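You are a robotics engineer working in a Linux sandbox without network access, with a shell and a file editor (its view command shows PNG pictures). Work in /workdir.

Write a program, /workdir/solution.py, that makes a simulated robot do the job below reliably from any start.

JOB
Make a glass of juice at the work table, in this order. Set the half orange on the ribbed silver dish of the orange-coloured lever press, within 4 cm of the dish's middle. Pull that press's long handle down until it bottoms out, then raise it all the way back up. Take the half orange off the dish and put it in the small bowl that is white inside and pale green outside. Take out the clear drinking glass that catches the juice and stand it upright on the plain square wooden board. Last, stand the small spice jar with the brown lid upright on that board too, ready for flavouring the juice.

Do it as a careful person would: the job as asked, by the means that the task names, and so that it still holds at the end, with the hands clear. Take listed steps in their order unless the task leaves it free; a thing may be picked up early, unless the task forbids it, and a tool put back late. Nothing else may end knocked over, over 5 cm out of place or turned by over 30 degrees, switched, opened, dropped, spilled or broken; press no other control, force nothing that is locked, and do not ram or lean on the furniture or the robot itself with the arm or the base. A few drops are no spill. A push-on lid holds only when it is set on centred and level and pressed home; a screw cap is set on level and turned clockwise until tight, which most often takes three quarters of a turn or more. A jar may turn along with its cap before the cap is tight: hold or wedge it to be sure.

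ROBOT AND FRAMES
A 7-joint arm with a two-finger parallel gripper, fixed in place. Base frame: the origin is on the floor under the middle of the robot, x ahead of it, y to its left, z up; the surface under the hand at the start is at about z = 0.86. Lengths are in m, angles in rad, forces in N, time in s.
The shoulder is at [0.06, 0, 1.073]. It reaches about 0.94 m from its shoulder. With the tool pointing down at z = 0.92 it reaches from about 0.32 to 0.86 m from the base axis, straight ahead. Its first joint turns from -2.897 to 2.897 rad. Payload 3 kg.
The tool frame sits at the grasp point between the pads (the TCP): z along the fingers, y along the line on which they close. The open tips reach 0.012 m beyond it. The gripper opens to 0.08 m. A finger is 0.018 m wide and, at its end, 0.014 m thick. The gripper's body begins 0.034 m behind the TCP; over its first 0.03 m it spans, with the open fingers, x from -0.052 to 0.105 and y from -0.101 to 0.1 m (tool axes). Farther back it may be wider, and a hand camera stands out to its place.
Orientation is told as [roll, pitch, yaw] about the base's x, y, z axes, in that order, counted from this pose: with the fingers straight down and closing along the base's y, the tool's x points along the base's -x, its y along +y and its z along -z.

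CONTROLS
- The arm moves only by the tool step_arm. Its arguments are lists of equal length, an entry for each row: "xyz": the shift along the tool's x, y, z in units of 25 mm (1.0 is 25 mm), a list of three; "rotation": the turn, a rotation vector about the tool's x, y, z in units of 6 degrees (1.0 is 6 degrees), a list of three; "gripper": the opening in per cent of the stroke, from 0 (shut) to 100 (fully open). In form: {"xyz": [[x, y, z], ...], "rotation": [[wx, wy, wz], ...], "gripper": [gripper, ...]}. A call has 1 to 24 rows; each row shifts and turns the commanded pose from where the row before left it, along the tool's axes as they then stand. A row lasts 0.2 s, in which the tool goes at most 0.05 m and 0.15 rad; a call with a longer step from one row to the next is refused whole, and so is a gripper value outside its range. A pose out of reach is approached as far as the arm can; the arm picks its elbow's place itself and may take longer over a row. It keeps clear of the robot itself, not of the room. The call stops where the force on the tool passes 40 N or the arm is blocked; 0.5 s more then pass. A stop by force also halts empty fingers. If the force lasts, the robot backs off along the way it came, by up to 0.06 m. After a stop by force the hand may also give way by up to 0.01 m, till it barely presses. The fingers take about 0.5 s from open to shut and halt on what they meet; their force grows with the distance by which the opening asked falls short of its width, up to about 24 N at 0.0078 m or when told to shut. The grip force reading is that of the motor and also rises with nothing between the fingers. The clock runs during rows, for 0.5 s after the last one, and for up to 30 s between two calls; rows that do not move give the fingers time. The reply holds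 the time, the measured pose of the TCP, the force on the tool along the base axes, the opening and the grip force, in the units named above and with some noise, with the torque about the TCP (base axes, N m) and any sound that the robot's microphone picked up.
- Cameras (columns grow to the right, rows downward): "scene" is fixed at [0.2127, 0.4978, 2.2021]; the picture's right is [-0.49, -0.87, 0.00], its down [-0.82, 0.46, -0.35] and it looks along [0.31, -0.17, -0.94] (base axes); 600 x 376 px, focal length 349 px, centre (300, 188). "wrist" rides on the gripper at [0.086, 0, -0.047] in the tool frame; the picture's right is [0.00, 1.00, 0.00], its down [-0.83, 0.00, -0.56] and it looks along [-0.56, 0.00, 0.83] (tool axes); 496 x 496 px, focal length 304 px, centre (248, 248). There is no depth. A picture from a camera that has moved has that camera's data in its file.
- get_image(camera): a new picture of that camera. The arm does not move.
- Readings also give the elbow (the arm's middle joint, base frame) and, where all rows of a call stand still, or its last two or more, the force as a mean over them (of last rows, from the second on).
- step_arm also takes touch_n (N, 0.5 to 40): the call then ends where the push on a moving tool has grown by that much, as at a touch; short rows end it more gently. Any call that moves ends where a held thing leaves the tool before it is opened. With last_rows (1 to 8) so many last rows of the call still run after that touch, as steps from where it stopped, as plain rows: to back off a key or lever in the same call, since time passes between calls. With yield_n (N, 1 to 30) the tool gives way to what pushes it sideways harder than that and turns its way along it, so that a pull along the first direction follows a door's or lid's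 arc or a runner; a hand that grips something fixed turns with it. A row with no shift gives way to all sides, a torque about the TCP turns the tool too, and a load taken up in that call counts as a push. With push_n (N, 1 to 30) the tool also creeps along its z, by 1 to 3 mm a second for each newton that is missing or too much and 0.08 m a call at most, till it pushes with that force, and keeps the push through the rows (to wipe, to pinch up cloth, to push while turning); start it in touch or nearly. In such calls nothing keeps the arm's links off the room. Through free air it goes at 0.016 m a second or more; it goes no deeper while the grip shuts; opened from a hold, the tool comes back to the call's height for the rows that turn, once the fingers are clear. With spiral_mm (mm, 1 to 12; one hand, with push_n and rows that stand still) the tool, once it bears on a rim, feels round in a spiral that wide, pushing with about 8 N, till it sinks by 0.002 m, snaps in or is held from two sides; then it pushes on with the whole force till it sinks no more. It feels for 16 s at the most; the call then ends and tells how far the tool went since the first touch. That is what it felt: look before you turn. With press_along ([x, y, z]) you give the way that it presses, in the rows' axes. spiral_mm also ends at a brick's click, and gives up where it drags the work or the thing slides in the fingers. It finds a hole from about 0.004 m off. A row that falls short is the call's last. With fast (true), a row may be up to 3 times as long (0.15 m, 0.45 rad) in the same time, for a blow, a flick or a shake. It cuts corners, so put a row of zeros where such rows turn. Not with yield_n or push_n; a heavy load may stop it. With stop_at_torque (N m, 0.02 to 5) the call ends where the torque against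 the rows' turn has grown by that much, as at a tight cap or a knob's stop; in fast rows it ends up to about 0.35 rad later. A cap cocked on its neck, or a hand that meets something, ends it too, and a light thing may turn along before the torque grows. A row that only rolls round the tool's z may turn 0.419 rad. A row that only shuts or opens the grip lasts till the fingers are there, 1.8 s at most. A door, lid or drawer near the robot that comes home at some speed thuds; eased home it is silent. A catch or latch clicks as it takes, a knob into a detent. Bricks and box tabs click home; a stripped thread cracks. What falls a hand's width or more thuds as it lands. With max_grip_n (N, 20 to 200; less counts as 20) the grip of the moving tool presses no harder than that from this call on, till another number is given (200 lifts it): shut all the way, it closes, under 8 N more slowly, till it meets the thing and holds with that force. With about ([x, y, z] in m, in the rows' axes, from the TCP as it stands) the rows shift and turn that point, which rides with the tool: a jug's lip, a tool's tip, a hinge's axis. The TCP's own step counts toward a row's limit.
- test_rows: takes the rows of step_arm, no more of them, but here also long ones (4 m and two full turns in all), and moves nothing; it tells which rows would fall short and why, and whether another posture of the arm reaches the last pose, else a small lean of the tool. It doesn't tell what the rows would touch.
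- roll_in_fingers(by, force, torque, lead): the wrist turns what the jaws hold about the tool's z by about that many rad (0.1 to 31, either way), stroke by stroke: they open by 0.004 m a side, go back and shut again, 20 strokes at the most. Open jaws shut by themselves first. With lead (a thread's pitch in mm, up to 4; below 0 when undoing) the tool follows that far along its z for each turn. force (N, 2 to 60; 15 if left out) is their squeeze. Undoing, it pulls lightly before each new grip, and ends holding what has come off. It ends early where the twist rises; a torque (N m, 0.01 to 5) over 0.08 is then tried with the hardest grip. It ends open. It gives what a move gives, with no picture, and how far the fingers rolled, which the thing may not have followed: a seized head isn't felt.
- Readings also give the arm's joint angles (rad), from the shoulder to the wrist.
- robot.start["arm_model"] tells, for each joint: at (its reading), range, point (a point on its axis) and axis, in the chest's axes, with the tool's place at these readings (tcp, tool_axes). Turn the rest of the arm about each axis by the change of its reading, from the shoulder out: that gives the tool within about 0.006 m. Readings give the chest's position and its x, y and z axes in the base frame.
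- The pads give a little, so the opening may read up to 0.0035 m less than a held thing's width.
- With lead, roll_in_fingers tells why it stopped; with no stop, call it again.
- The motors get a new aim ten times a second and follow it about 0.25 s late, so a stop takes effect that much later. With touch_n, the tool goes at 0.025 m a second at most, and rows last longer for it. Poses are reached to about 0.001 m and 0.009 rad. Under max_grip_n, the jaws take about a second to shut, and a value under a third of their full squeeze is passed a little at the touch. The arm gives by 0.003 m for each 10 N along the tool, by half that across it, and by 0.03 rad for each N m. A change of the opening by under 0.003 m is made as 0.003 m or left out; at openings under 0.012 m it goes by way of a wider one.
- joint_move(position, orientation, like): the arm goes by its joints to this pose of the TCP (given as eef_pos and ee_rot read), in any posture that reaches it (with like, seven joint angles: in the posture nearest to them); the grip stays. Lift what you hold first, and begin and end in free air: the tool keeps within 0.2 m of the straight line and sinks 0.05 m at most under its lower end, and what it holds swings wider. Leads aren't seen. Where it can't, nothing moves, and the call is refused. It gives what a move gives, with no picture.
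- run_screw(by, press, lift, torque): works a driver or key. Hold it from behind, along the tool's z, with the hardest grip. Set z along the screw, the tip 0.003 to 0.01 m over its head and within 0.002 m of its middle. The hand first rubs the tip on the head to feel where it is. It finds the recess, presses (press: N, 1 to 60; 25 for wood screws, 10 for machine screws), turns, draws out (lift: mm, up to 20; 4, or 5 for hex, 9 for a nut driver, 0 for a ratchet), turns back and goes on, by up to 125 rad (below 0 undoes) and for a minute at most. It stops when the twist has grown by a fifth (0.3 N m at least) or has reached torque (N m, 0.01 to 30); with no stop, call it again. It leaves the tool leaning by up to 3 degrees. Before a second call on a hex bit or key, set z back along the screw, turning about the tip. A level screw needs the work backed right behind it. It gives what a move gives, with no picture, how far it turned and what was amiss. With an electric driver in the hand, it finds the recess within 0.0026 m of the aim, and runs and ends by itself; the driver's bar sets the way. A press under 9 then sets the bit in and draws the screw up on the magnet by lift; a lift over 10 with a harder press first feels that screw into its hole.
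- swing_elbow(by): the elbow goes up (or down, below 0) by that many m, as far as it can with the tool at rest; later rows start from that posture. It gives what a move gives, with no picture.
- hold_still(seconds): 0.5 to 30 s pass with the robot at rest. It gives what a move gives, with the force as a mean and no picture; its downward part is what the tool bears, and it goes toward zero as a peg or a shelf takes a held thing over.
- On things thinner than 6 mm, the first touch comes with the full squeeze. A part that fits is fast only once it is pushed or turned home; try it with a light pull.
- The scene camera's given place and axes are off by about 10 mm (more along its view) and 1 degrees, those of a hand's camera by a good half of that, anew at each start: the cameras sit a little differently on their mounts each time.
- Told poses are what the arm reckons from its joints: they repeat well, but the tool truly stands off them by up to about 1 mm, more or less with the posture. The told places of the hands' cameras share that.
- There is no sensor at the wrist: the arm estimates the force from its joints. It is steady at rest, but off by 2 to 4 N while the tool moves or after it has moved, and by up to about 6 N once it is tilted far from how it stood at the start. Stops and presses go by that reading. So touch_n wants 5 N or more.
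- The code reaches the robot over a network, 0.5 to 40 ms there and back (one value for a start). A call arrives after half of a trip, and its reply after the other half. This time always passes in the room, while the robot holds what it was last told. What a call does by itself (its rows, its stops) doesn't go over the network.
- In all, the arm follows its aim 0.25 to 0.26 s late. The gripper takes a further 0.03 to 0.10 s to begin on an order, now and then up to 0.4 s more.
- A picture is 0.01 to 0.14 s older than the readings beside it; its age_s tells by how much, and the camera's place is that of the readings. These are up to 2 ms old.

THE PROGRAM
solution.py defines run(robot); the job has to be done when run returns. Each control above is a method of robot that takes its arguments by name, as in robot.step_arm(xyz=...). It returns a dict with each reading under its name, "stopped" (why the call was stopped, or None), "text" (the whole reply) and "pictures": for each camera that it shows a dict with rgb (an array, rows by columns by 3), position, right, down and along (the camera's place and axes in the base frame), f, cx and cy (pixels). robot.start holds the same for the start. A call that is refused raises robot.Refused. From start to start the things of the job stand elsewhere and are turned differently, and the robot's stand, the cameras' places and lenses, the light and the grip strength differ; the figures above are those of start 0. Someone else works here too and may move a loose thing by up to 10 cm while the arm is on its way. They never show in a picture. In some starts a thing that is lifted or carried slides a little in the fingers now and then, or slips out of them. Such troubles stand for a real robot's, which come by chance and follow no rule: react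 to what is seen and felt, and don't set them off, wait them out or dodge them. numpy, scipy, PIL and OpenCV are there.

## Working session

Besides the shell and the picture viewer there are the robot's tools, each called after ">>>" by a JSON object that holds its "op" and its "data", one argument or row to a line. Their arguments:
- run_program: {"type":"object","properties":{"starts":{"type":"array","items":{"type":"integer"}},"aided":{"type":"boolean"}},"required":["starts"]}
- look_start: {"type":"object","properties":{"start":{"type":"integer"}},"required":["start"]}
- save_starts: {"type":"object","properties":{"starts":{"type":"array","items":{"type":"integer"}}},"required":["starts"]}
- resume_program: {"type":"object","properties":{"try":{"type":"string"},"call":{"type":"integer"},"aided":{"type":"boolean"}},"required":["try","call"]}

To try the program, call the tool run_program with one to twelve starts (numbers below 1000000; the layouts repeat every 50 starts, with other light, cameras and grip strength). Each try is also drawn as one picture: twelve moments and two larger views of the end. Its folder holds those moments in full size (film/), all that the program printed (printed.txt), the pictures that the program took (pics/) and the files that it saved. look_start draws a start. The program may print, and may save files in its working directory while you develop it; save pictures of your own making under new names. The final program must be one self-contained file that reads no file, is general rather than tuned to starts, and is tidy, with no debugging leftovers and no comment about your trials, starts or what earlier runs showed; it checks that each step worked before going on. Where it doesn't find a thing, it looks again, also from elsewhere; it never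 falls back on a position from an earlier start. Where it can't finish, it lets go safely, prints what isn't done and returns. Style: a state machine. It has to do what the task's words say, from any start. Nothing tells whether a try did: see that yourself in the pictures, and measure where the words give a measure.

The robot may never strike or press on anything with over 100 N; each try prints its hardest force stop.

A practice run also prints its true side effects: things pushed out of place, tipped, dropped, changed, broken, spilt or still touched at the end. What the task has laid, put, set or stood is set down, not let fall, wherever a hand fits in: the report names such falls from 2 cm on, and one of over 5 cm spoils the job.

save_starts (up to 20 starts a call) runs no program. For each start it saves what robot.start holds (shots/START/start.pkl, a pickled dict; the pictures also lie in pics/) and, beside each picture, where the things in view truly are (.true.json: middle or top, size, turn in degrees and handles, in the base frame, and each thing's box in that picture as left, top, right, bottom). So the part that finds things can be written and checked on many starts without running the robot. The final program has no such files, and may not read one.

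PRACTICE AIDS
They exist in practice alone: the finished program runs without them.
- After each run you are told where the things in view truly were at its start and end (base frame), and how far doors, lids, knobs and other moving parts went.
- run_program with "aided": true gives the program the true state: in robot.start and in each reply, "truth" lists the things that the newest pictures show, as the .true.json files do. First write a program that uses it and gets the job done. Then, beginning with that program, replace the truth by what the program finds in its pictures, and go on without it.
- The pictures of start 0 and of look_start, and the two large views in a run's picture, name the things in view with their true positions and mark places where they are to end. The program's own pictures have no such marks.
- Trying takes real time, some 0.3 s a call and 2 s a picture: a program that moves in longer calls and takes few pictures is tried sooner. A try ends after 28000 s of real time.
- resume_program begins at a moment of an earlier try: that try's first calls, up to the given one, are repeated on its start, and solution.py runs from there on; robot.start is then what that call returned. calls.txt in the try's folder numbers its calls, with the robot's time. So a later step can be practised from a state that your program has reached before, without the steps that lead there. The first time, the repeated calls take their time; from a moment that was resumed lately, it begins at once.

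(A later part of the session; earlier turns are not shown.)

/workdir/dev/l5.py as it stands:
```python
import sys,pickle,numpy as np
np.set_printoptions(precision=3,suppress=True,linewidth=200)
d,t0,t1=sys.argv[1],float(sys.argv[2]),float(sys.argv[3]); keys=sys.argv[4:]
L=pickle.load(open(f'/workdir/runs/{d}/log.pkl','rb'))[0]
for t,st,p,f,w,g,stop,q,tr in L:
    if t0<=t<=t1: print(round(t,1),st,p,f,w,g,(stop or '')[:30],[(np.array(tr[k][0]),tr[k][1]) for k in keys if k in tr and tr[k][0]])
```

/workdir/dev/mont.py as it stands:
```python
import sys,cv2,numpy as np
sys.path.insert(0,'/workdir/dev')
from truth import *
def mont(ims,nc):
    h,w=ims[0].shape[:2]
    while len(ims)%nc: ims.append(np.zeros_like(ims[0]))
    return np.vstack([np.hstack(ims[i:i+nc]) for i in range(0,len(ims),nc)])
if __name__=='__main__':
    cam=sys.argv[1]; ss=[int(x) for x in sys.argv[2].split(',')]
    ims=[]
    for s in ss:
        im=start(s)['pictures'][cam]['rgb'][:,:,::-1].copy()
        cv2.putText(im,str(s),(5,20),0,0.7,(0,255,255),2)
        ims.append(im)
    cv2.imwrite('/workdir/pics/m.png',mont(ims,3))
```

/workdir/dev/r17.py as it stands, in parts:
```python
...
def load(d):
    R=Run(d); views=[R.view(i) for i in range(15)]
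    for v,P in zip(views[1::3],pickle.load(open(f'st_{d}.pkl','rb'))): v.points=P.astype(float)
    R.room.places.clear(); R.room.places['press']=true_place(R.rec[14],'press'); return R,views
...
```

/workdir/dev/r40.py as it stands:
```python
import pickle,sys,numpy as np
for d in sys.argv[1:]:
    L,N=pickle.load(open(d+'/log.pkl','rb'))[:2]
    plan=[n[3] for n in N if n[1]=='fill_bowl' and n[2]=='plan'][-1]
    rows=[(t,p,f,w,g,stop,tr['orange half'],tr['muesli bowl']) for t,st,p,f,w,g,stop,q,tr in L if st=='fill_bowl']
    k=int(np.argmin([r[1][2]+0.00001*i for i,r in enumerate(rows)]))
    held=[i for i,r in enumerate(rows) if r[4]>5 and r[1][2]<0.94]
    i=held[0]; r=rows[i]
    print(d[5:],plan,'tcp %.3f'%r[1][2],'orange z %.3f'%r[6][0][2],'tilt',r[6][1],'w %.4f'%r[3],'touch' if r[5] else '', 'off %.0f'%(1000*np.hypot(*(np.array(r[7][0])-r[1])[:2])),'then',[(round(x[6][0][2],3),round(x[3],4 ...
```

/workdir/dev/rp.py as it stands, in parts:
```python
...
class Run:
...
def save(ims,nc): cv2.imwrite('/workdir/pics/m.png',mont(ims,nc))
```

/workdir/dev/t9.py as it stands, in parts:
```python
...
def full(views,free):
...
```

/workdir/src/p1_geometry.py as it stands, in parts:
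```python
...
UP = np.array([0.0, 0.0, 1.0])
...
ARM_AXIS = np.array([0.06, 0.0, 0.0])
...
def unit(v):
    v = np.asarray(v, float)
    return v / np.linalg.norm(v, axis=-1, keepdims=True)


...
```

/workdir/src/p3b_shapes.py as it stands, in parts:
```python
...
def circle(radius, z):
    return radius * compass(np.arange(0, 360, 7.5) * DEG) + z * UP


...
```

>>> {"op": "run_program", "data": {
  "starts": [70,71,72,73,75,76,77,79,80,81,52,67],
  "aided": true
}}

```text
start 70: the program ran to its end; ended at 273 s after 156 calls; force stops 0; side effects: none; picture: runs/039_start70/film.png
truly, at the start (base frame, m): orange half middle [0.317, 0.091, 0.878], turned -6.0 degrees; citrus press dish top [0.605, 0.18, 1.029], turned -90.0 degrees; citrus press lever middle [0.726, 0.18, 1.212], turned to -0.0 degrees (shut 0.0, open 106.0); muesli bowl middle [0.791, 0.091, 0.89], turned 180.0 degrees; juice glass middle [0.605, 0.18, 0.924], turned 90.0 degrees; fruit board top [0.336, 0.634, 0.871], turned 3.0 degrees; spice jar middle [0.298, -0.106, 0.903], turned -58.0 degrees
truly, at the end (base frame, m): orange half middle [0.793, 0.095, 0.9], turned -129.0 degrees; citrus press dish top [0.605, 0.178, 1.029], turned -90.0 degrees; citrus press lever middle [0.726, 0.178, 1.212], turned to -0.0 degrees (shut 0.0, open 106.0); muesli bowl middle [0.791, 0.091, 0.89], turned 180.0 degrees; juice glass middle [0.353, 0.677, 0.92], turned 142.0 degrees; fruit board top [0.336, 0.634, 0.871], turned 3.0 degrees; spice jar middle [0.332, 0.585, 0.915], turned -149.0 degrees; lid middle [0.332, 0.585, 0.954], turned -149.0 degrees; fruit board middle [0.336, 0.634, 0.866], turned 3.0 degrees; walnut middle [0.578, 0.484, 0.88], turned 90.0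 degrees; walnut middle [0.584, 0.444, 0.88], turned 91.0 degrees; waffle plate middle [0.615, 0.63, 0.869], turned 90.0 degrees; walnut middle [0.631, 0.478, 0.878], turned 80.0 degrees; walnut middle [0.578, 0.396, 0.881], turned 90.0 degrees; walnut middle [0.623, 0.44, 0.881], turned 90.0 degrees; nut tray middle [0.6, 0.44, 0.87], turned 90.0 degrees
truly, parts that move: citrus press lever turns from 0 (shut) to 106 (open) degrees: -0 at the start, -0 to 96.5 on the way, -0 at the end; oat flaker crank turns from 0 (shut) to 360 (open) degrees: 0 at the start, 0 to 0 on the way, 0 at the end; churn crank turns from 0 (shut) to 360 (open) degrees: -0 at the start, -0 to -0 on the way, -0 at the end; nutcracker lever turns from 0 (shut) to 106 (open) degrees: -0 at the start, -0 to -0 on the way, -0 at the end; churn paddle turns from 0 (shut) to 360 (open) degrees: -0 at the start, -0 to -0 on the way, -0 at the end
   36 final_check see board 1.22 11

start 71: the program ran to its end; ended at 329 s after 194 calls; force stops 0; side effects: none; picture: runs/039_start71/film.png
truly, at the start (base frame, m): orange half middle [0.471, 0.153, 0.878], turned -89.0 degrees; citrus press dish top [0.605, 0.28, 1.029], turned -90.0 degrees; citrus press lever middle [0.726, 0.28, 1.212], turned to -0.0 degrees (shut 0.0, open 106.0); muesli bowl middle [0.814, 0.118, 0.89], turned -88.0 degrees; juice glass middle [0.605, 0.28, 0.924], turned 90.0 degrees; fruit board top [0.366, 0.641, 0.871], turned -171.0 degrees; spice jar middle [0.513, -0.052, 0.903], turned -112.0 degrees
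truly, at the end (base frame, m): orange half middle [0.817, 0.119, 0.9], turned 180.0 degrees; citrus press dish top [0.606, 0.282, 1.029], turned -91.0 degrees; citrus press lever middle [0.728, 0.28, 1.212], turned to -0.0 degrees (shut 0.0, open 106.0); muesli bowl middle [0.814, 0.118, 0.89], turned -88.0 degrees; juice glass middle [0.383, 0.682, 0.92], turned 155.0 degrees; fruit board top [0.366, 0.641, 0.871], turned -171.0 degrees; spice jar middle [0.34, 0.599, 0.915], turned -10.0 degrees; lid middle [0.34, 0.599, 0.954], turned -10.0 degrees; fruit board middle [0.366, 0.641, 0.866], turned -171.0 degrees; walnut middle [0.578, 0.584, 0.88], turned 90.0 degrees; walnut middle [0.584, 0.544, 0.88], turned 91.0 degrees; walnut middle [0.578, 0.496, 0.881], turned 90.0 degrees
truly, parts that move: citrus press lever turns from 0 (shut) to 106 (open) degrees: -0 at the start, -0 to 96.4 on the way, -0 at the end; oat flaker crank turns from 0 (shut) to 360 (open) degrees: 0 at the start, 0 to 0 on the way, 0 at the end; churn crank turns from 0 (shut) to 360 (open) degrees: -0 at the start, -0 to -0 on the way, -0 at the end; nutcracker lever turns from 0 (shut) to 106 (open) degrees: -0 at the start, -0 to -0 on the way, -0 at the end; churn paddle turns from 0 (shut) to 360 (open) degrees: -0 at the start, -0 to -0 on the way, -0 at the end
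  stop take_orange 155.9 [0.557 0.282 1.087] [0.1 0.7 0. ] 0.044 stopped in row 6: the held thing left the tool; th
take_orange: the orange has left the fingers
   24 search find orange 1.45 0 
   28 fill_bowl watch bowl 0.07 29
fill_bowl: the bowl is not where it was
   31 search find bowl 1.82 2

start 72: the program ran to its end; ended at 284 s after 158 calls; force stops 0; side effects: none; picture: runs/039_start72/film.png
truly, at the start (base frame, m): orange half middle [0.321, 0.249, 0.878], turned -164.0 degrees; citrus press dish top [0.605, 0.28, 1.029], turned -90.0 degrees; citrus press lever middle [0.726, 0.28, 1.212], turned to -0.0 degrees (shut 0.0, open 106.0); muesli bowl middle [0.612, -0.092, 0.89], turned 178.0 degrees; juice glass middle [0.605, 0.28, 0.924], turned 90.0 degrees; fruit board top [0.374, 0.585, 0.871], turned -169.0 degrees; spice jar middle [0.563, 0.063, 0.903], turned -8.0 degrees
truly, at the end (base frame, m): orange half middle [0.611, -0.091, 0.9], turned -168.0 degrees; citrus press dish top [0.605, 0.281, 1.029], turned -91.0 degrees; citrus press lever middle [0.727, 0.279, 1.212], turned to -0.0 degrees (shut 0.0, open 106.0); muesli bowl middle [0.613, -0.091, 0.89], turned 178.0 degrees; juice glass middle [0.408, 0.627, 0.92], turned 162.0 degrees; fruit board top [0.374, 0.585, 0.871], turned -169.0 degrees; spice jar middle [0.358, 0.544, 0.915], turned 76.0 degrees; lid middle [0.358, 0.544, 0.954], turned 76.0 degrees; fruit board middle [0.374, 0.585, 0.866], turned -169.0 degrees; walnut middle [0.583, 0.545, 0.88], turned 91.0 degrees; walnut middle [0.578, 0.496, 0.881], turned 90.0 degrees; walnut middle [0.578, 0.584, 0.88], turned 90.0 degrees
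truly, parts that move: citrus press lever turns from 0 (shut) to 106 (open) degrees: -0 at the start, -0 to 96.5 on the way, -0 at the end; oat flaker crank turns from 0 (shut) to 360 (open) degrees: 0 at the start, 0 to 0 on the way, 0 at the end; churn crank turns from 0 (shut) to 360 (open) degrees: -0 at the start, -0 to -0 on the way, -0 at the end; nutcracker lever turns from 0 (shut) to 106 (open) degrees: -0 at the start, -0 to -0 on the way, -0 at the end; churn paddle turns from 0 (shut) to 360 (open) degrees: -0 at the start, -0 to -0 on the way, -0 at the end
   29 stand_glass see board 1.62 9

start 73: the program ran to its end; ended at 277 s after 157 calls; force stops 0; side effects: none; picture: runs/039_start73/film.png
truly, at the start (base frame, m): orange half middle [0.311, 0.14, 0.878], turned -110.0 degrees; citrus press dish top [0.605, 0.33, 1.029], turned -90.0 degrees; citrus press lever middle [0.726, 0.33, 1.212], turned to -0.0 degrees (shut 0.0, open 106.0); muesli bowl middle [0.681, 0.11, 0.89], turned 76.0 degrees; juice glass middle [0.605, 0.33, 0.924], turned 90.0 degrees; fruit board top [0.366, 0.753, 0.871], turned 27.0 degrees; spice jar middle [0.38, -0.122, 0.903], turned 163.0 degrees
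truly, at the end (base frame, m): orange half middle [0.679, 0.11, 0.9], turned -24.0 degrees; citrus press dish top [0.604, 0.327, 1.029], turned -90.0 degrees; citrus press lever middle [0.726, 0.327, 1.212], turned to -0.0 degrees (shut 0.0, open 106.0); muesli bowl middle [0.681, 0.11, 0.89], turned 76.0 degrees; juice glass middle [0.381, 0.793, 0.92], turned 168.0 degrees; fruit board top [0.366, 0.753, 0.871], turned 27.0 degrees; spice jar middle [0.362, 0.7, 0.915], turned 86.0 degrees; lid middle [0.362, 0.7, 0.954], turned 86.0 degrees; fruit board middle [0.366, 0.753, 0.866], turned 27.0 degrees; walnut middle [0.578, 0.546, 0.881], turned 90.0 degrees; walnut middle [0.584, 0.594, 0.88], turned 91.0 degrees; walnut middle [0.578, 0.634, 0.88], turned 90.0 degrees
truly, parts that move: citrus press lever turns from 0 (shut) to 106 (open) degrees: -0 at the start, -0 to 96.4 on the way, -0 at the end; oat flaker crank turns from 0 (shut) to 360 (open) degrees: 0 at the start, 0 to 0 on the way, 0 at the end; churn crank turns from 0 (shut) to 360 (open) degrees: -0 at the start, -0 to -0 on the way, -0 at the end; nutcracker lever turns from 0 (shut) to 106 (open) degrees: -0 at the start, -0 to -0 on the way, -0 at the end; churn paddle turns from 0 (shut) to 360 (open) degrees: -0 at the start, -0 to -0 on the way, -0 at the end

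start 75: the program ran to its end; ended at 323 s after 226 calls; force stops 0; side effects: none; picture: runs/039_start75/film.png
truly, at the start (base frame, m): orange half middle [0.384, 0.111, 0.878], turned 111.0 degrees; citrus press dish top [0.605, 0.28, 1.029], turned -90.0 degrees; citrus press lever middle [0.726, 0.28, 1.212], turned to -0.0 degrees (shut 0.0, open 106.0); muesli bowl middle [0.558, 0.0, 0.89], turned 169.0 degrees; juice glass middle [0.605, 0.28, 0.924], turned 90.0 degrees; fruit board top [0.374, 0.64, 0.871], turned -124.0 degrees; spice jar middle [0.324, -0.127, 0.903], turned -13.0 degrees
truly, at the end (base frame, m): orange half middle [0.563, 0.0, 0.885], turned -151.0 degrees; citrus press dish top [0.605, 0.28, 1.029], turned -90.0 degrees; citrus press lever middle [0.726, 0.28, 1.212], turned to -0.0 degrees (shut 0.0, open 106.0); muesli bowl middle [0.558, 0.0, 0.89], turned 169.0 degrees; juice glass middle [0.605, 0.28, 0.924], turned 90.0 degrees; fruit board top [0.374, 0.64, 0.871], turned -124.0 degrees; spice jar middle [0.324, -0.127, 0.903], turned -13.0 degrees; oat flaker crank middle [0.769, -0.06, 1.026], turned to 0.0 degrees (shut 0.0, open 360.0); lid middle [0.324, -0.127, 0.942], turned -13.0 degrees; churn crank middle [0.895, 0.07, 1.09], turned to -0.0 degrees (shut 0.0, open 360.0)
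truly, parts that move: citrus press lever turns from 0 (shut) to 106 (open) degrees: -0 at the start, -0 to 96.4 on the way, -0 at the end; oat flaker crank turns from 0 (shut) to 360 (open) degrees: 0 at the start, 0 to 0 on the way, 0 at the end; churn crank turns from 0 (shut) to 360 (open) degrees: -0 at the start, -0 to -0 on the way, -0 at the end; nutcracker lever turns from 0 (shut) to 106 (open) degrees: -0 at the start, -0 to -0 on the way, -0 at the end; churn paddle turns from 0 (shut) to 360 (open) degrees: -0 at the start, -0 to -0 on the way, -0 at the end
  stop take_orange 155.7 [0.523 0.281 1.092] [-1.5 -0.5  1. ] 0.0454 stopped in row 8: the held thing left the tool; th
take_orange: the orange has left the fingers
   24 search find orange 0.0 -1 
   27 search find orange 0.0 -1 
   30 search find orange 0.0 -1 
   48 search find orange 0.0 -1 
   63 search find orange 1.07 1 fallen
fill_bowl: the orange is not where it was
   71 search find orange 1.52 1 fallen
take_orange: there is no free way within reach
take_orange: there is no free way within reach
take_orange: there is no free way within reach
take_orange: there is no free way within reach
take_orange: there is no free way within reach
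Not done: putting it in the bowl, standing the glass on the board, standing the jar on the board, the final check

start 76: the program ran to its end; ended at 280 s after 159 calls; force stops 0; side effects: none; picture: runs/039_start76/film.png
truly, at the start (base frame, m): orange half middle [0.475, 0.159, 0.878], turned -19.0 degrees; citrus press dish top [0.605, 0.33, 1.029], turned -90.0 degrees; citrus press lever middle [0.726, 0.33, 1.212], turned to -0.0 degrees (shut 0.0, open 106.0); muesli bowl middle [0.675, 0.092, 0.89], turned -128.0 degrees; juice glass middle [0.605, 0.33, 0.924], turned 90.0 degrees; fruit board top [0.365, 0.67, 0.871], turned -2.0 degrees; spice jar middle [0.463, 0.04, 0.903], turned 109.0 degrees
truly, at the end (base frame, m): citrus press dish top [0.605, 0.33, 1.029], turned -90.0 degrees; citrus press lever middle [0.726, 0.33, 1.212], turned to -0.0 degrees (shut 0.0, open 106.0); muesli bowl middle [0.675, 0.092, 0.89], turned -128.0 degrees; juice glass middle [0.417, 0.649, 0.92], turned 145.0 degrees; fruit board top [0.365, 0.67, 0.871], turned -2.0 degrees; spice jar middle [0.33, 0.691, 0.915], turned 112.0 degrees; lid middle [0.33, 0.691, 0.954], turned 112.0 degrees; fruit board middle [0.365, 0.67, 0.866], turned -2.0 degrees; walnut middle [0.578, 0.546, 0.881], turned 90.0 degrees; citrus press middle [0.55, 0.33, 0.976], turned -90.0 degrees
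truly, parts that move: citrus press lever turns from 0 (shut) to 106 (open) degrees: -0 at the start, -0 to 96.7 on the way, -0 at the end; oat flaker crank turns from 0 (shut) to 360 (open) degrees: 0 at the start, 0 to 0 on the way, 0 at the end; churn crank turns from 0 (shut) to 360 (open) degrees: -0 at the start, -0 to -0 on the way, -0 at the end; nutcracker lever turns from 0 (shut) to 106 (open) degrees: -0 at the start, -0 to -0 on the way, -0 at the end; churn paddle turns from 0 (shut) to 360 (open) degrees: -0 at the start, -0 to -0 on the way, -0 at the end

start 77: the program ran to its end; ended at 277 s after 160 calls; force stops 0; side effects: none; picture: runs/039_start77/film.png
truly, at the start (base frame, m): orange half middle [0.429, 0.12, 0.878], turned 161.0 degrees; citrus press dish top [0.655, 0.28, 1.029], turned -90.0 degrees; citrus press lever middle [0.776, 0.28, 1.212], turned to -0.0 degrees (shut 0.0, open 106.0); muesli bowl middle [0.74, 0.089, 0.89], turned -95.0 degrees; juice glass middle [0.655, 0.28, 0.924], turned 90.0 degrees; fruit board top [0.44, 0.644, 0.871], turned -104.0 degrees; spice jar middle [0.419, -0.013, 0.903], turned 111.0 degrees
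truly, at the end (base frame, m): orange half middle [0.739, 0.087, 0.9], turned -120.0 degrees; citrus press dish top [0.655, 0.281, 1.029], turned -90.0 degrees; citrus press lever middle [0.777, 0.28, 1.212], turned to -0.0 degrees (shut 0.0, open 106.0); muesli bowl middle [0.74, 0.088, 0.89], turned -95.0 degrees; juice glass middle [0.458, 0.68, 0.92], turned 163.0 degrees; fruit board top [0.44, 0.644, 0.871], turned -104.0 degrees; spice jar middle [0.41, 0.599, 0.915], turned 140.0 degrees; lid middle [0.41, 0.599, 0.954], turned 140.0 degrees; fruit board middle [0.44, 0.644, 0.866], turned -104.0 degrees; walnut middle [0.628, 0.584, 0.88], turned 90.0 degrees; walnut middle [0.634, 0.544, 0.88], turned 91.0 degrees; walnut middle [0.628, 0.496, 0.881], turned 90.0 degrees; nut tray middle [0.65, 0.54, 0.87], turned 90.0 degrees; walnut middle [0.673, 0.54, 0.881], turned 90.0 degrees; walnut middle [0.664, 0.494, 0.877], turned 98.0 degrees; walnut middle [0.681, 0.578, 0.878], turned 80.0 degrees
truly, parts that move: citrus press lever turns from 0 (shut) to 106 (open) degrees: -0 at the start, -0 to 96.4 on the way, -0 at the end; oat flaker crank turns from 0 (shut) to 360 (open) degrees: 0 at the start, 0 to 0 on the way, 0 at the end; churn crank turns from 0 (shut) to 360 (open) degrees: -0 at the start, -0 to -0 on the way, -0 at the end; nutcracker lever turns from 0 (shut) to 106 (open) degrees: -0 at the start, -0 to -0 on the way, -0 at the end; churn paddle turns from 0 (shut) to 360 (open) degrees: -0 at the start, -0 to -0 on the way, -0 at the end

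start 79: the program ran to its end; ended at 308 s after 182 calls; force stops 0; side effects: none; picture: runs/039_start79/film.png
truly, at the start (base frame, m): orange half middle [0.357, 0.234, 0.878], turned -27.0 degrees; citrus press dish top [0.655, 0.23, 1.029], turned -90.0 degrees; citrus press lever middle [0.776, 0.23, 1.212], turned to -0.0 degrees (shut 0.0, open 106.0); muesli bowl middle [0.835, 0.063, 0.89], turned 7.0 degrees; juice glass middle [0.655, 0.23, 0.924], turned 90.0 degrees; fruit board top [0.459, 0.693, 0.871], turned 2.0 degrees; spice jar middle [0.578, -0.148, 0.903], turned 21.0 degrees
truly, at the end (base frame, m): orange half middle [0.834, 0.063, 0.9], turned 16.0 degrees; citrus press dish top [0.655, 0.23, 1.029], turned -90.0 degrees; citrus press lever middle [0.776, 0.23, 1.212], turned to -0.0 degrees (shut 0.0, open 106.0); muesli bowl middle [0.835, 0.063, 0.89], turned 7.0 degrees; juice glass middle [0.492, 0.734, 0.92], turned 162.0 degrees; fruit board top [0.459, 0.693, 0.871], turned 2.0 degrees; spice jar middle [0.465, 0.644, 0.915], turned 97.0 degrees; lid middle [0.465, 0.644, 0.954], turned 97.0 degrees; fruit board middle [0.459, 0.693, 0.866], turned 2.0 degrees; walnut middle [0.628, 0.534, 0.88], turned 90.0 degrees; walnut middle [0.634, 0.494, 0.88], turned 91.0 degrees; walnut middle [0.628, 0.446, 0.881], turned 90.0 degrees; nut tray middle [0.65, 0.49, 0.87], turned 90.0 degrees; walnut middle [0.673, 0.49, 0.881], turned 90.0 degrees; walnut middle [0.664, 0.444, 0.877], turned 98.0 degrees
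truly, parts that move: citrus press lever turns from 0 (shut) to 106 (open) degrees: -0 at the start, -0 to 96.6 on the way, -0 at the end; churn crank turns from 0 (shut) to 360 (open) degrees: -0 at the start, -0 to -0 on the way, -0 at the end; oat flaker crank turns from 0 (shut) to 360 (open) degrees: 0 at the start, 0 to 0 on the way, 0 at the end; nutcracker lever turns from 0 (shut) to 106 (open) degrees: -0 at the start, -0 to -0 on the way, -0 at the end; churn paddle turns from 0 (shut) to 360 (open) degrees: -0 at the start, -0 to -0 on the way, -0 at the end
  stop take_orange 152.9 [0.625 0.23  1.083] [ 0.3  0.3 -0.1] 0.0 stopped in row 5: the held thing left the tool; th
take_orange: the orange has left the fingers
   24 search find orange 1.64 1

start 80: the program ran to its end; ended at 311 s after 180 calls; force stops 0; side effects: orange half was let fall 5 cm into its place; picture: runs/039_start80/film.png
truly, at the start (base frame, m): orange half middle [0.353, -0.289, 0.878], turned 141.0 degrees; citrus press dish top [0.626, -0.301, 1.029], turned -135.0 degrees; citrus press lever middle [0.712, -0.386, 1.212], turned to -0.0 degrees (shut 0.0, open 106.0); muesli bowl middle [0.515, -0.645, 0.89], turned 150.0 degrees; juice glass middle [0.626, -0.301, 0.924], turned 45.0 degrees; fruit board top [0.676, 0.074, 0.871], turned -10.0 degrees; spice jar middle [0.297, -0.482, 0.903], turned -101.0 degrees
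truly, at the end (base frame, m): orange half middle [0.514, -0.635, 0.886], turned -175.0 degrees; citrus press dish top [0.626, -0.3, 1.029], turned -135.0 degrees; citrus press lever middle [0.712, -0.386, 1.212], turned to -0.0 degrees (shut 0.0, open 106.0); muesli bowl middle [0.515, -0.645, 0.89], turned 150.0 degrees; juice glass middle [0.732, 0.081, 0.92], turned 107.0 degrees; fruit board top [0.676, 0.074, 0.871], turned -10.0 degrees; spice jar middle [0.646, 0.048, 0.915], turned -32.0 degrees; lid middle [0.646, 0.048, 0.954], turned -32.0 degrees; walnut middle [0.798, -0.098, 0.88], turned 46.0 degrees; fruit board middle [0.676, 0.074, 0.866], turned -10.0 degrees; walnut middle [0.822, -0.066, 0.88], turned 45.0 degrees; walnut middle [0.759, -0.129, 0.881], turned 45.0 degrees; walnut middle [0.822, -0.129, 0.881], turned 45.0 degrees; walnut middle [0.783, -0.156, 0.877], turned 53.0 degrees; nut tray middle [0.806, -0.113, 0.87], turned 45.0 degrees; walnut middle [0.855, -0.108, 0.878], turned 35.0 degrees
truly, parts that move: citrus press lever turns from 0 (shut) to 106 (open) degrees: -0 at the start, -0 to 97.1 on the way, -0 at the end; oat flaker crank turns from 0 (shut) to 360 (open) degrees: 0 at the start, 0 to 0.1 on the way, 0.1 at the end; churn crank turns from 0 (shut) to 360 (open) degrees: -0 at the start, -0 to -0 on the way, -0 at the end; nutcracker lever turns from 0 (shut) to 106 (open) degrees: -0 at the start, -0 to -0 on the way, -0 at the end; churn paddle turns from 0 (shut) to 360 (open) degrees: -0 at the start, -0 to -0 on the way, -0 at the end
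   21 take_orange watch orange 0.0 26
take_orange: the orange is not where it was
   24 search find orange 1.42 3 
   26 fill_bowl plan (11, 55) 1.1 13.4
   34 stand_glass see board 1.71 10
   35 take_jar plan (0, 72) 1.0 14.2

start 81: the program ran to its end; ended at 320 s after 182 calls; force stops 0; side effects: none; picture: runs/039_start81/film.png
truly, at the start (base frame, m): orange half middle [0.315, 0.095, 0.878], turned 27.0 degrees; citrus press dish top [0.605, 0.28, 1.029], turned -90.0 degrees; citrus press lever middle [0.726, 0.28, 1.212], turned to -0.0 degrees (shut 0.0, open 106.0); muesli bowl middle [0.656, 0.086, 0.89], turned 169.0 degrees; juice glass middle [0.605, 0.28, 0.924], turned 90.0 degrees; fruit board top [0.405, 0.469, 0.871], turned -84.0 degrees; spice jar middle [0.523, -0.083, 0.903], turned 99.0 degrees
truly, at the end (base frame, m): orange half middle [0.656, 0.087, 0.9], turned -138.0 degrees; citrus press dish top [0.605, 0.28, 1.029], turned -90.0 degrees; citrus press lever middle [0.726, 0.28, 1.212], turned to -0.0 degrees (shut 0.0, open 106.0); muesli bowl middle [0.656, 0.086, 0.89], turned 169.0 degrees; juice glass middle [0.429, 0.506, 0.92], turned 99.0 degrees; fruit board top [0.405, 0.469, 0.871], turned -84.0 degrees; spice jar middle [0.376, 0.431, 0.915], turned 133.0 degrees; lid middle [0.376, 0.431, 0.954], turned 133.0 degrees; fruit board middle [0.405, 0.469, 0.866], turned -84.0 degrees; citrus press middle [0.55, 0.28, 0.976], turned -90.0 degrees; walnut middle [0.578, 0.496, 0.881], turned 90.0 degrees; walnut middle [0.583, 0.545, 0.88], turned 91.0 degrees; walnut middle [0.614, 0.494, 0.877], turned 98.0 degrees; walnut middle [0.623, 0.54, 0.881], turned 90.0 degrees; walnut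 middle [0.578, 0.584, 0.88], turned 90.0 degrees; nut tray middle [0.6, 0.54, 0.87], turned 90.0 degrees
truly, parts that move: citrus press lever turns from 0 (shut) to 106 (open) degrees: -0 at the start, -0 to 96.4 on the way, -0 at the end; oat flaker crank turns from 0 (shut) to 360 (open) degrees: 0 at the start, 0 to 0 on the way, 0 at the end; churn crank turns from 0 (shut) to 360 (open) degrees: -0 at the start, -0 to -0 on the way, -0 at the end; nutcracker lever turns from 0 (shut) to 106 (open) degrees: -0 at the start, -0 to -0 on the way, -0 at the end; churn paddle turns from 0 (shut) to 360 (open) degrees: -0 at the start, -0 to -0 on the way, -0 at the end
  stop load_press 79.3 [0.396 0.182 1.013] [-0.5 -0.5  0.6] 0.0 stopped in row 7: the held thing left the tool; th
load_press: the orange has left the fingers
   19 search find orange 1.6 1

start 52: the program ran to its end; ended at 239 s after 193 calls; force stops 0; side effects: none; picture: runs/039_start52/film.png
truly, at the start (base frame, m): orange half middle [0.3, 0.206, 0.878], turned -1.0 degrees; citrus press dish top [0.605, 0.28, 1.029], turned -90.0 degrees; citrus press lever middle [0.726, 0.28, 1.212], turned to -0.0 degrees (shut 0.0, open 106.0); muesli bowl middle [0.801, 0.091, 0.89], turned -22.0 degrees; juice glass middle [0.605, 0.28, 0.924], turned 90.0 degrees; fruit board top [0.372, 0.567, 0.871], turned 24.0 degrees; spice jar middle [0.597, 0.138, 0.903], turned 118.0 degrees
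truly, at the end (base frame, m): orange half middle [0.805, 0.089, 0.9], turned 54.0 degrees; citrus press dish top [0.605, 0.28, 1.029], turned -90.0 degrees; citrus press lever middle [0.726, 0.28, 1.212], turned to -0.0 degrees (shut 0.0, open 106.0); muesli bowl middle [0.801, 0.09, 0.89], turned -22.0 degrees; juice glass middle [0.605, 0.28, 0.924], turned 90.0 degrees; fruit board top [0.372, 0.567, 0.871], turned 24.0 degrees; spice jar middle [0.597, 0.138, 0.903], turned 118.0 degrees; citrus press middle [0.55, 0.28, 0.976], turned -90.0 degrees; lid middle [0.597, 0.138, 0.942], turned 118.0 degrees; walnut middle [0.578, 0.496, 0.881], turned 90.0 degrees; walnut middle [0.614, 0.494, 0.877], turned 98.0 degrees; walnut middle [0.584, 0.544, 0.88], turned 91.0 degrees; nut tray middle [0.6, 0.54, 0.87], turned 90.0 degrees; walnut middle [0.623, 0.54, 0.881], turned 90.0 degrees; walnut middle [0.578, 0.584, 0.88], turned 90.0 degrees; fruit board middle [0.372, 0.567, 0.866], turned 24.0 degrees
truly, parts that move: citrus press lever turns from 0 (shut) to 106 (open) degrees: -0 at the start, -0 to 96.4 on the way, -0 at the end; oat flaker crank turns from 0 (shut) to 360 (open) degrees: 0 at the start, 0 to 0 on the way, 0 at the end; churn crank turns from 0 (shut) to 360 (open) degrees: -0 at the start, -0 to -0 on the way, -0 at the end; nutcracker lever turns from 0 (shut) to 106 (open) degrees: -0 at the start, -0 to -0 on the way, -0 at the end; churn paddle turns from 0 (shut) to 360 (open) degrees: -0 at the start, -0 to -0 on the way, -0 at the end
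  tests stand_glass 9  row 21 (row 21: the arm would meet the robot's body; short by 0.011 m and 0.0 rad; another p
stand_glass: there is no free way within reach
  tests stand_glass 9  row 21 (row 21: the arm would meet the robot's body; short by 0.011 m and 0.0 rad; another p
stand_glass: there is no free way within reach
  tests stand_glass 9  row 21 (row 21: the arm would meet the robot's body; short by 0.011 m and 0.0 rad; another p
stand_glass: there is no free way within reach
  tests stand_glass 9  row 21 (row 21: the arm would meet the robot's body; short by 0.011 m and 0.0 rad; another p
stand_glass: there is no free way within reach
  tests stand_glass 9  row 21 (row 21: the arm would meet the robot's body; short by 0.011 m and 0.0 rad; another p
stand_glass: there is no free way within reach
  tests stand_glass 9  row 21 (row 21: the arm would meet the robot's body; short by 0.011 m and 0.0 rad; another p
stand_glass: there is no free way within reach
  tests stand_glass 9  row 21 (row 21: the arm would meet the robot's body; short by 0.011 m and 0.0 rad; another p
stand_glass: there is no free way within reach
  tests stand_glass 9  row 21 (row 21: the arm would meet the robot's body; short by 0.011 m and 0.0 rad; another p
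stand_glass: there is no free way within reach
Not done: standing the glass on the board, standing the jar on the board, the final check

start 67: the program ran to its end; ended at 333 s after 199 calls; force stops 0; side effects: none; picture: runs/039_start67/film.png
truly, at the start (base frame, m): orange half middle [0.462, 0.048, 0.878], turned 169.0 degrees; citrus press dish top [0.605, 0.23, 1.029], turned -90.0 degrees; citrus press lever middle [0.726, 0.23, 1.212], turned to -0.0 degrees (shut 0.0, open 106.0); muesli bowl middle [0.793, -0.043, 0.89], turned -19.0 degrees; juice glass middle [0.605, 0.23, 0.924], turned 90.0 degrees; fruit board top [0.362, 0.564, 0.871], turned 170.0 degrees; spice jar middle [0.486, -0.097, 0.903], turned 87.0 degrees
truly, at the end (base frame, m): orange half middle [0.794, -0.044, 0.9], turned -174.0 degrees; citrus press dish top [0.606, 0.231, 1.029], turned -91.0 degrees; citrus press lever middle [0.727, 0.23, 1.212], turned to -0.0 degrees (shut 0.0, open 106.0); muesli bowl middle [0.793, -0.042, 0.89], turned -19.0 degrees; juice glass middle [0.392, 0.602, 0.92], turned 156.0 degrees; fruit board top [0.362, 0.564, 0.871], turned 170.0 degrees; spice jar middle [0.344, 0.52, 0.915], turned -167.0 degrees; lid middle [0.344, 0.52, 0.954], turned -167.0 degrees; fruit board middle [0.362, 0.564, 0.866], turned 170.0 degrees; walnut middle [0.578, 0.534, 0.88], turned 90.0 degrees; walnut middle [0.584, 0.494, 0.88], turned 91.0 degrees; walnut middle [0.578, 0.446, 0.881], turned 90.0 degrees; walnut middle [0.623, 0.49, 0.881], turned 90.0 degrees; nut tray middle [0.6, 0.49, 0.87], turned 90.0 degrees; walnut middle [0.631, 0.528, 0.878], turned 80.0 degrees; walnut middle [0.614, 0.444, 0.877], turned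 98.0 degrees
truly, parts that move: citrus press lever turns from 0 (shut) to 106 (open) degrees: -0 at the start, -0 to 96.4 on the way, -0 at the end; oat flaker crank turns from 0 (shut) to 360 (open) degrees: 0 at the start, 0 to 0 on the way, 0 at the end; churn crank turns from 0 (shut) to 360 (open) degrees: -0 at the start, -0 to -0 on the way, -0 at the end; nutcracker lever turns from 0 (shut) to 106 (open) degrees: -0 at the start, -0 to -0 on the way, -0 at the end; churn paddle turns from 0 (shut) to 360 (open) degrees: -0 at the start, -0 to -0 on the way, -0 at the end
  stop take_orange 154.2 [0.558 0.232 1.087] [ 0.4  0.9 -1.4] 0.0354 stopped in row 6: the held thing left the tool; th
take_orange: the orange has left the fingers
   24 search find orange 0.0 -1 
   27 search find orange 0.0 -1 
   30 search find orange 1.5 0
```

```bash
cd /workdir && python dev/r40.py runs/039_*
```

```text
039_start52 (-22, 45) tcp 0.922 orange z 0.921 tilt 25 w 0.0663  off 2 then [(0.9, 0.0704, 2), (0.9, 0.0654, 2)]
039_start67 (-43, 55) tcp 0.920 orange z 0.918 tilt 14 w 0.0667  off 1 then [(0.9, 0.0702, 2), (0.9, 0.0653, 0)]
039_start70 (44, 45) tcp 0.922 orange z 0.921 tilt 25 w 0.0668  off 1 then [(0.9, 0.0685, 1), (0.9, 0.0649, 1)]
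039_start71 (0, 55) tcp 0.920 orange z 0.913 tilt 17 w 0.0642  off 2 then [(0.9, 0.0682, 0), (0.9, 0.0623, 0)]
039_start72 (-11, 70) tcp 0.938 orange z 0.936 tilt 0 w 0.0666  off 1 then [(0.915, 0.0666, 1), (0.9, 0.0694, 3)]
039_start73 (0, 70) tcp 0.938 orange z 0.936 tilt 0 w 0.0671  off 2 then [(0.915, 0.0671, 1), (0.9, 0.0694, 2)]
039_start75 (11, 70) tcp 0.939 orange z 0.932 tilt 103 w 0.0688  off 2 then [(0.912, 0.0686, 2), (0.885, 0.0708, 3)]
039_start76 (0, 70) tcp 0.939 orange z 0.938 tilt 0 w 0.0669  off 2 then [(0.916, 0.0669, 2), (0.9, 0.0694, 3)]
039_start77 (10, 70) tcp 0.939 orange z 0.938 tilt 0 w 0.0666  off 1 then [(0.916, 0.0666, 2), (0.9, 0.0692, 2)]
039_start79 (21, 70) tcp 0.916 orange z 0.912 tilt 0 w 0.0655  off 2 then [(0.9, 0.0683, 2), (0.9, 0.0644, 1)]
Traceback (most recent call last):
  File "/workdir/dev/r40.py", line 8, in <module>
    i=held[0]; r=rows[i]
      ~~~~^^^
IndexError: list index out of range
```

```bash
cd /workdir && for r in 031 032 033 034 035 037 038 039; do n=$(ls -d runs/${r}_* | wc -l); g=$(grep -h '^PEEL_GRIP' runs/${r}_*/solution.py | head -1 | cut -c1-18); echo "$r n=$n $g :" $(grep -h 'held thing left' runs/${r}_*/printed.txt | grep '^  stop' | awk '{print $2"@"int($3)}'); done; python - <<'E'
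import pickle,numpy as np
np.set_printoptions(precision=2,suppress=True,linewidth=200)
for d in ('039_start52','037_start2'):
    L,N=pickle.load(open(f'/workdir/runs/{d}/log.pkl','rb'))[:2]
    print(d,[n[3:] for n in N if n[2]=='plan' and 'glass' in n[1]])
    k=[i for i,l in enumerate(L) if l[1]=='stand_glass']
    for l in L[k[0]-1:k[0]+12:2]: print(round(l[0]),l[1],l[2],l[7])
E
```

```text
031 n=2 PEEL_GRIP = 0.017  : take_glass@303
032 n=8 PEEL_GRIP = 0.017  : take_orange@70 take_jar@234 take_jar@237
033 n=12 PEEL_GRIP = 0.017  :
034 n=12 PEEL_GRIP = 0.019  : take_orange@62
035 n=8 PEEL_GRIP = 0.019  : take_orange@152 take_orange@156
037 n=4 PEEL_GRIP = 0.019  :
038 n=12 PEEL_GRIP = 0.019  : take_jar@240 take_orange@60
039 n=12 PEEL_GRIP = 0.020  : take_orange@154 take_orange@155 take_orange@155 take_orange@152 load_press@79
039_start52 [((129, 170), 0.9, np.float64(1.0))]Traceback (most recent call last):
  File "<stdin>", line 7, in <module>
IndexError: list index out of range
```

View /workdir/runs/039_start80/film.png

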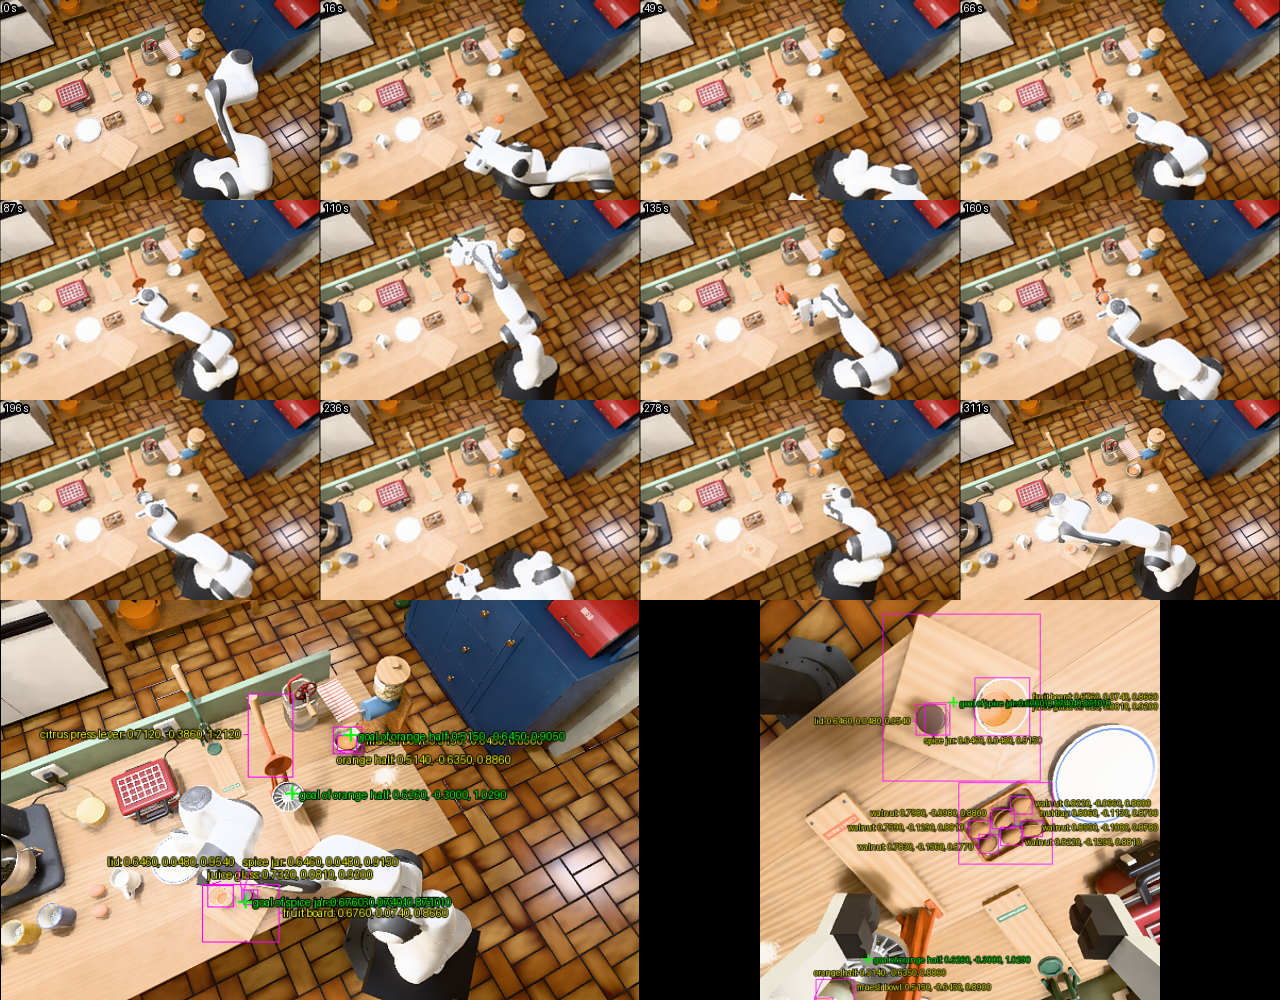

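```bash
cd /workdir && python dev/l5.py 039_start80 185 215 'orange half' | cut -c1-150; cat > dev/r41.py <<'E'
from rp import *
R=Run('039_start80')
ks=[k for k,r in enumerate(R.rec) if r['tag']=='fill_bowl']; print(ks)
ims=[R.rec[k]['pic']['rgb'][...,::-1].copy() for k in ks[:2]]
b=R.rec[ks[0]]['places']['bowl'][0]; P=R.points; P=P[np.hypot(*(P-b).T[:2])<0.25]
im=np.full((496,496,3),255,np.uint8)
for p in P[np.argsort(P[:,2])]:
    c=cv2.applyColorMap(np.uint8([[np.clip((p[2]-0.86)/0.3*255,0,255)]]),cv2.COLORMAP_JET)[0,0]
    cv2.circle(im,(int(248-(p[1]-b[1])*1000),int(248-(p[0]-b[0])*1000)),1,c.tolist(),-1)
cv2.circle(im,(248,248),58,(0,0,0),1); d=unit(b-ARM_AXIS*[1,1,0]-b[2]*UP); cv2.line(im,(248,248),(int(248+d[1]*200),int(248+d[0]*200)),(0,0,0),1)
save(ims+[im],3)
E
cd dev && python r41.py; cd ..; for s in 71 79 67 75; do awk -v s=$s '$2>140 && $2<153' runs/039_start$s/calls.txt | grep -m1 get_image; done
```

```text
185.6 take_orange [ 0.52  -0.194  1.169] [-1.3  0.3 -0.5] 0.0801 0.1  [(array([ 0.628, -0.302,  1.047]), 0)]
186.4 take_orange [ 0.52  -0.194  1.17 ] [-1.3  0.1 -0.5] 0.0801 0.1 a pose is out of reach [(array([ 0.628, -0.302,  1.047]), 0)]
188.0 take_orange [ 0.548 -0.223  1.097] [-1.5 -0.8 -1.4] 0.0801 0.1  [(array([ 0.628, -0.302,  1.047]), 0)]
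189.9 take_orange [ 0.625 -0.301  1.077] [-1.9 -1.8 -2.1] 0.0801 0.1  [(array([ 0.628, -0.302,  1.047]), 0)]
192.1 take_orange [ 0.625 -0.301  1.05 ] [-0.2 -1.8 -0.3] 0.0801 0.1  [(array([ 0.628, -0.302,  1.047]), 0)]
193.4 take_orange [ 0.625 -0.301  1.049] [-0.3 -1.6 -0.2] 0.0667 16.6  [(array([ 0.627, -0.303,  1.047]), 0)]
195.9 take_orange [ 0.548 -0.223  1.097] [-0.1 -1.  -1.5] 0.0664 16.0  [(array([ 0.55 , -0.224,  1.095]), 1)]
201.8 fill_bowl [ 0.459 -0.589  1.036] [-0.7  0.3 -2.7] 0.0664 16.7  [(array([ 0.462, -0.592,  1.034]), 15)]
204.6 fill_bowl [ 0.494 -0.626  0.957] [-1.1  0.2 -2.8] 0.0664 17.1  [(array([ 0.497, -0.628,  0.956]), 15)]
206.4 fill_bowl [ 0.495 -0.626  0.946] [-2.   0.8 -2.5] 0.0664 16.6 stopped in row 6: the force on [(array([ 0.499, -0.629,  0.944]), 7)]
207.5 fill_bowl [ 0.494 -0.626  0.947] [-0.8  0.1 -1.7] 0.0704 0.1  [(array([ 0.513, -0.635,  0.886]), 169)]
208.7 fill_bowl [ 0.494 -0.626  0.947] [-0.7  0.2 -1.8] 0.0645 0.0  [(array([ 0.514, -0.635,  0.886]), 170)]
209.6 fill_bowl [ 0.494 -0.626  0.947] [-0.7  0.  -1.7] 0.0645 0.1  [(array([ 0.514, -0.635,  0.886]), 170)]
211.7 fill_bowl [ 0.459 -0.591  1.036] [-1.3 -0.4 -2.2] 0.0645 0.2  [(array([ 0.514, -0.635,  0.886]), 170)]
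212.8 fill_bowl [ 0.459 -0.591  1.036] [-1.3 -0.5 -2. ] 0.0801 0.1  [(array([ 0.514, -0.635,  0.886]), 170)]
[27, 28, 29]
83 145.8 s get_image
84 143.8 s get_image
84 144.4 s get_image
82 145.5 s get_image
```

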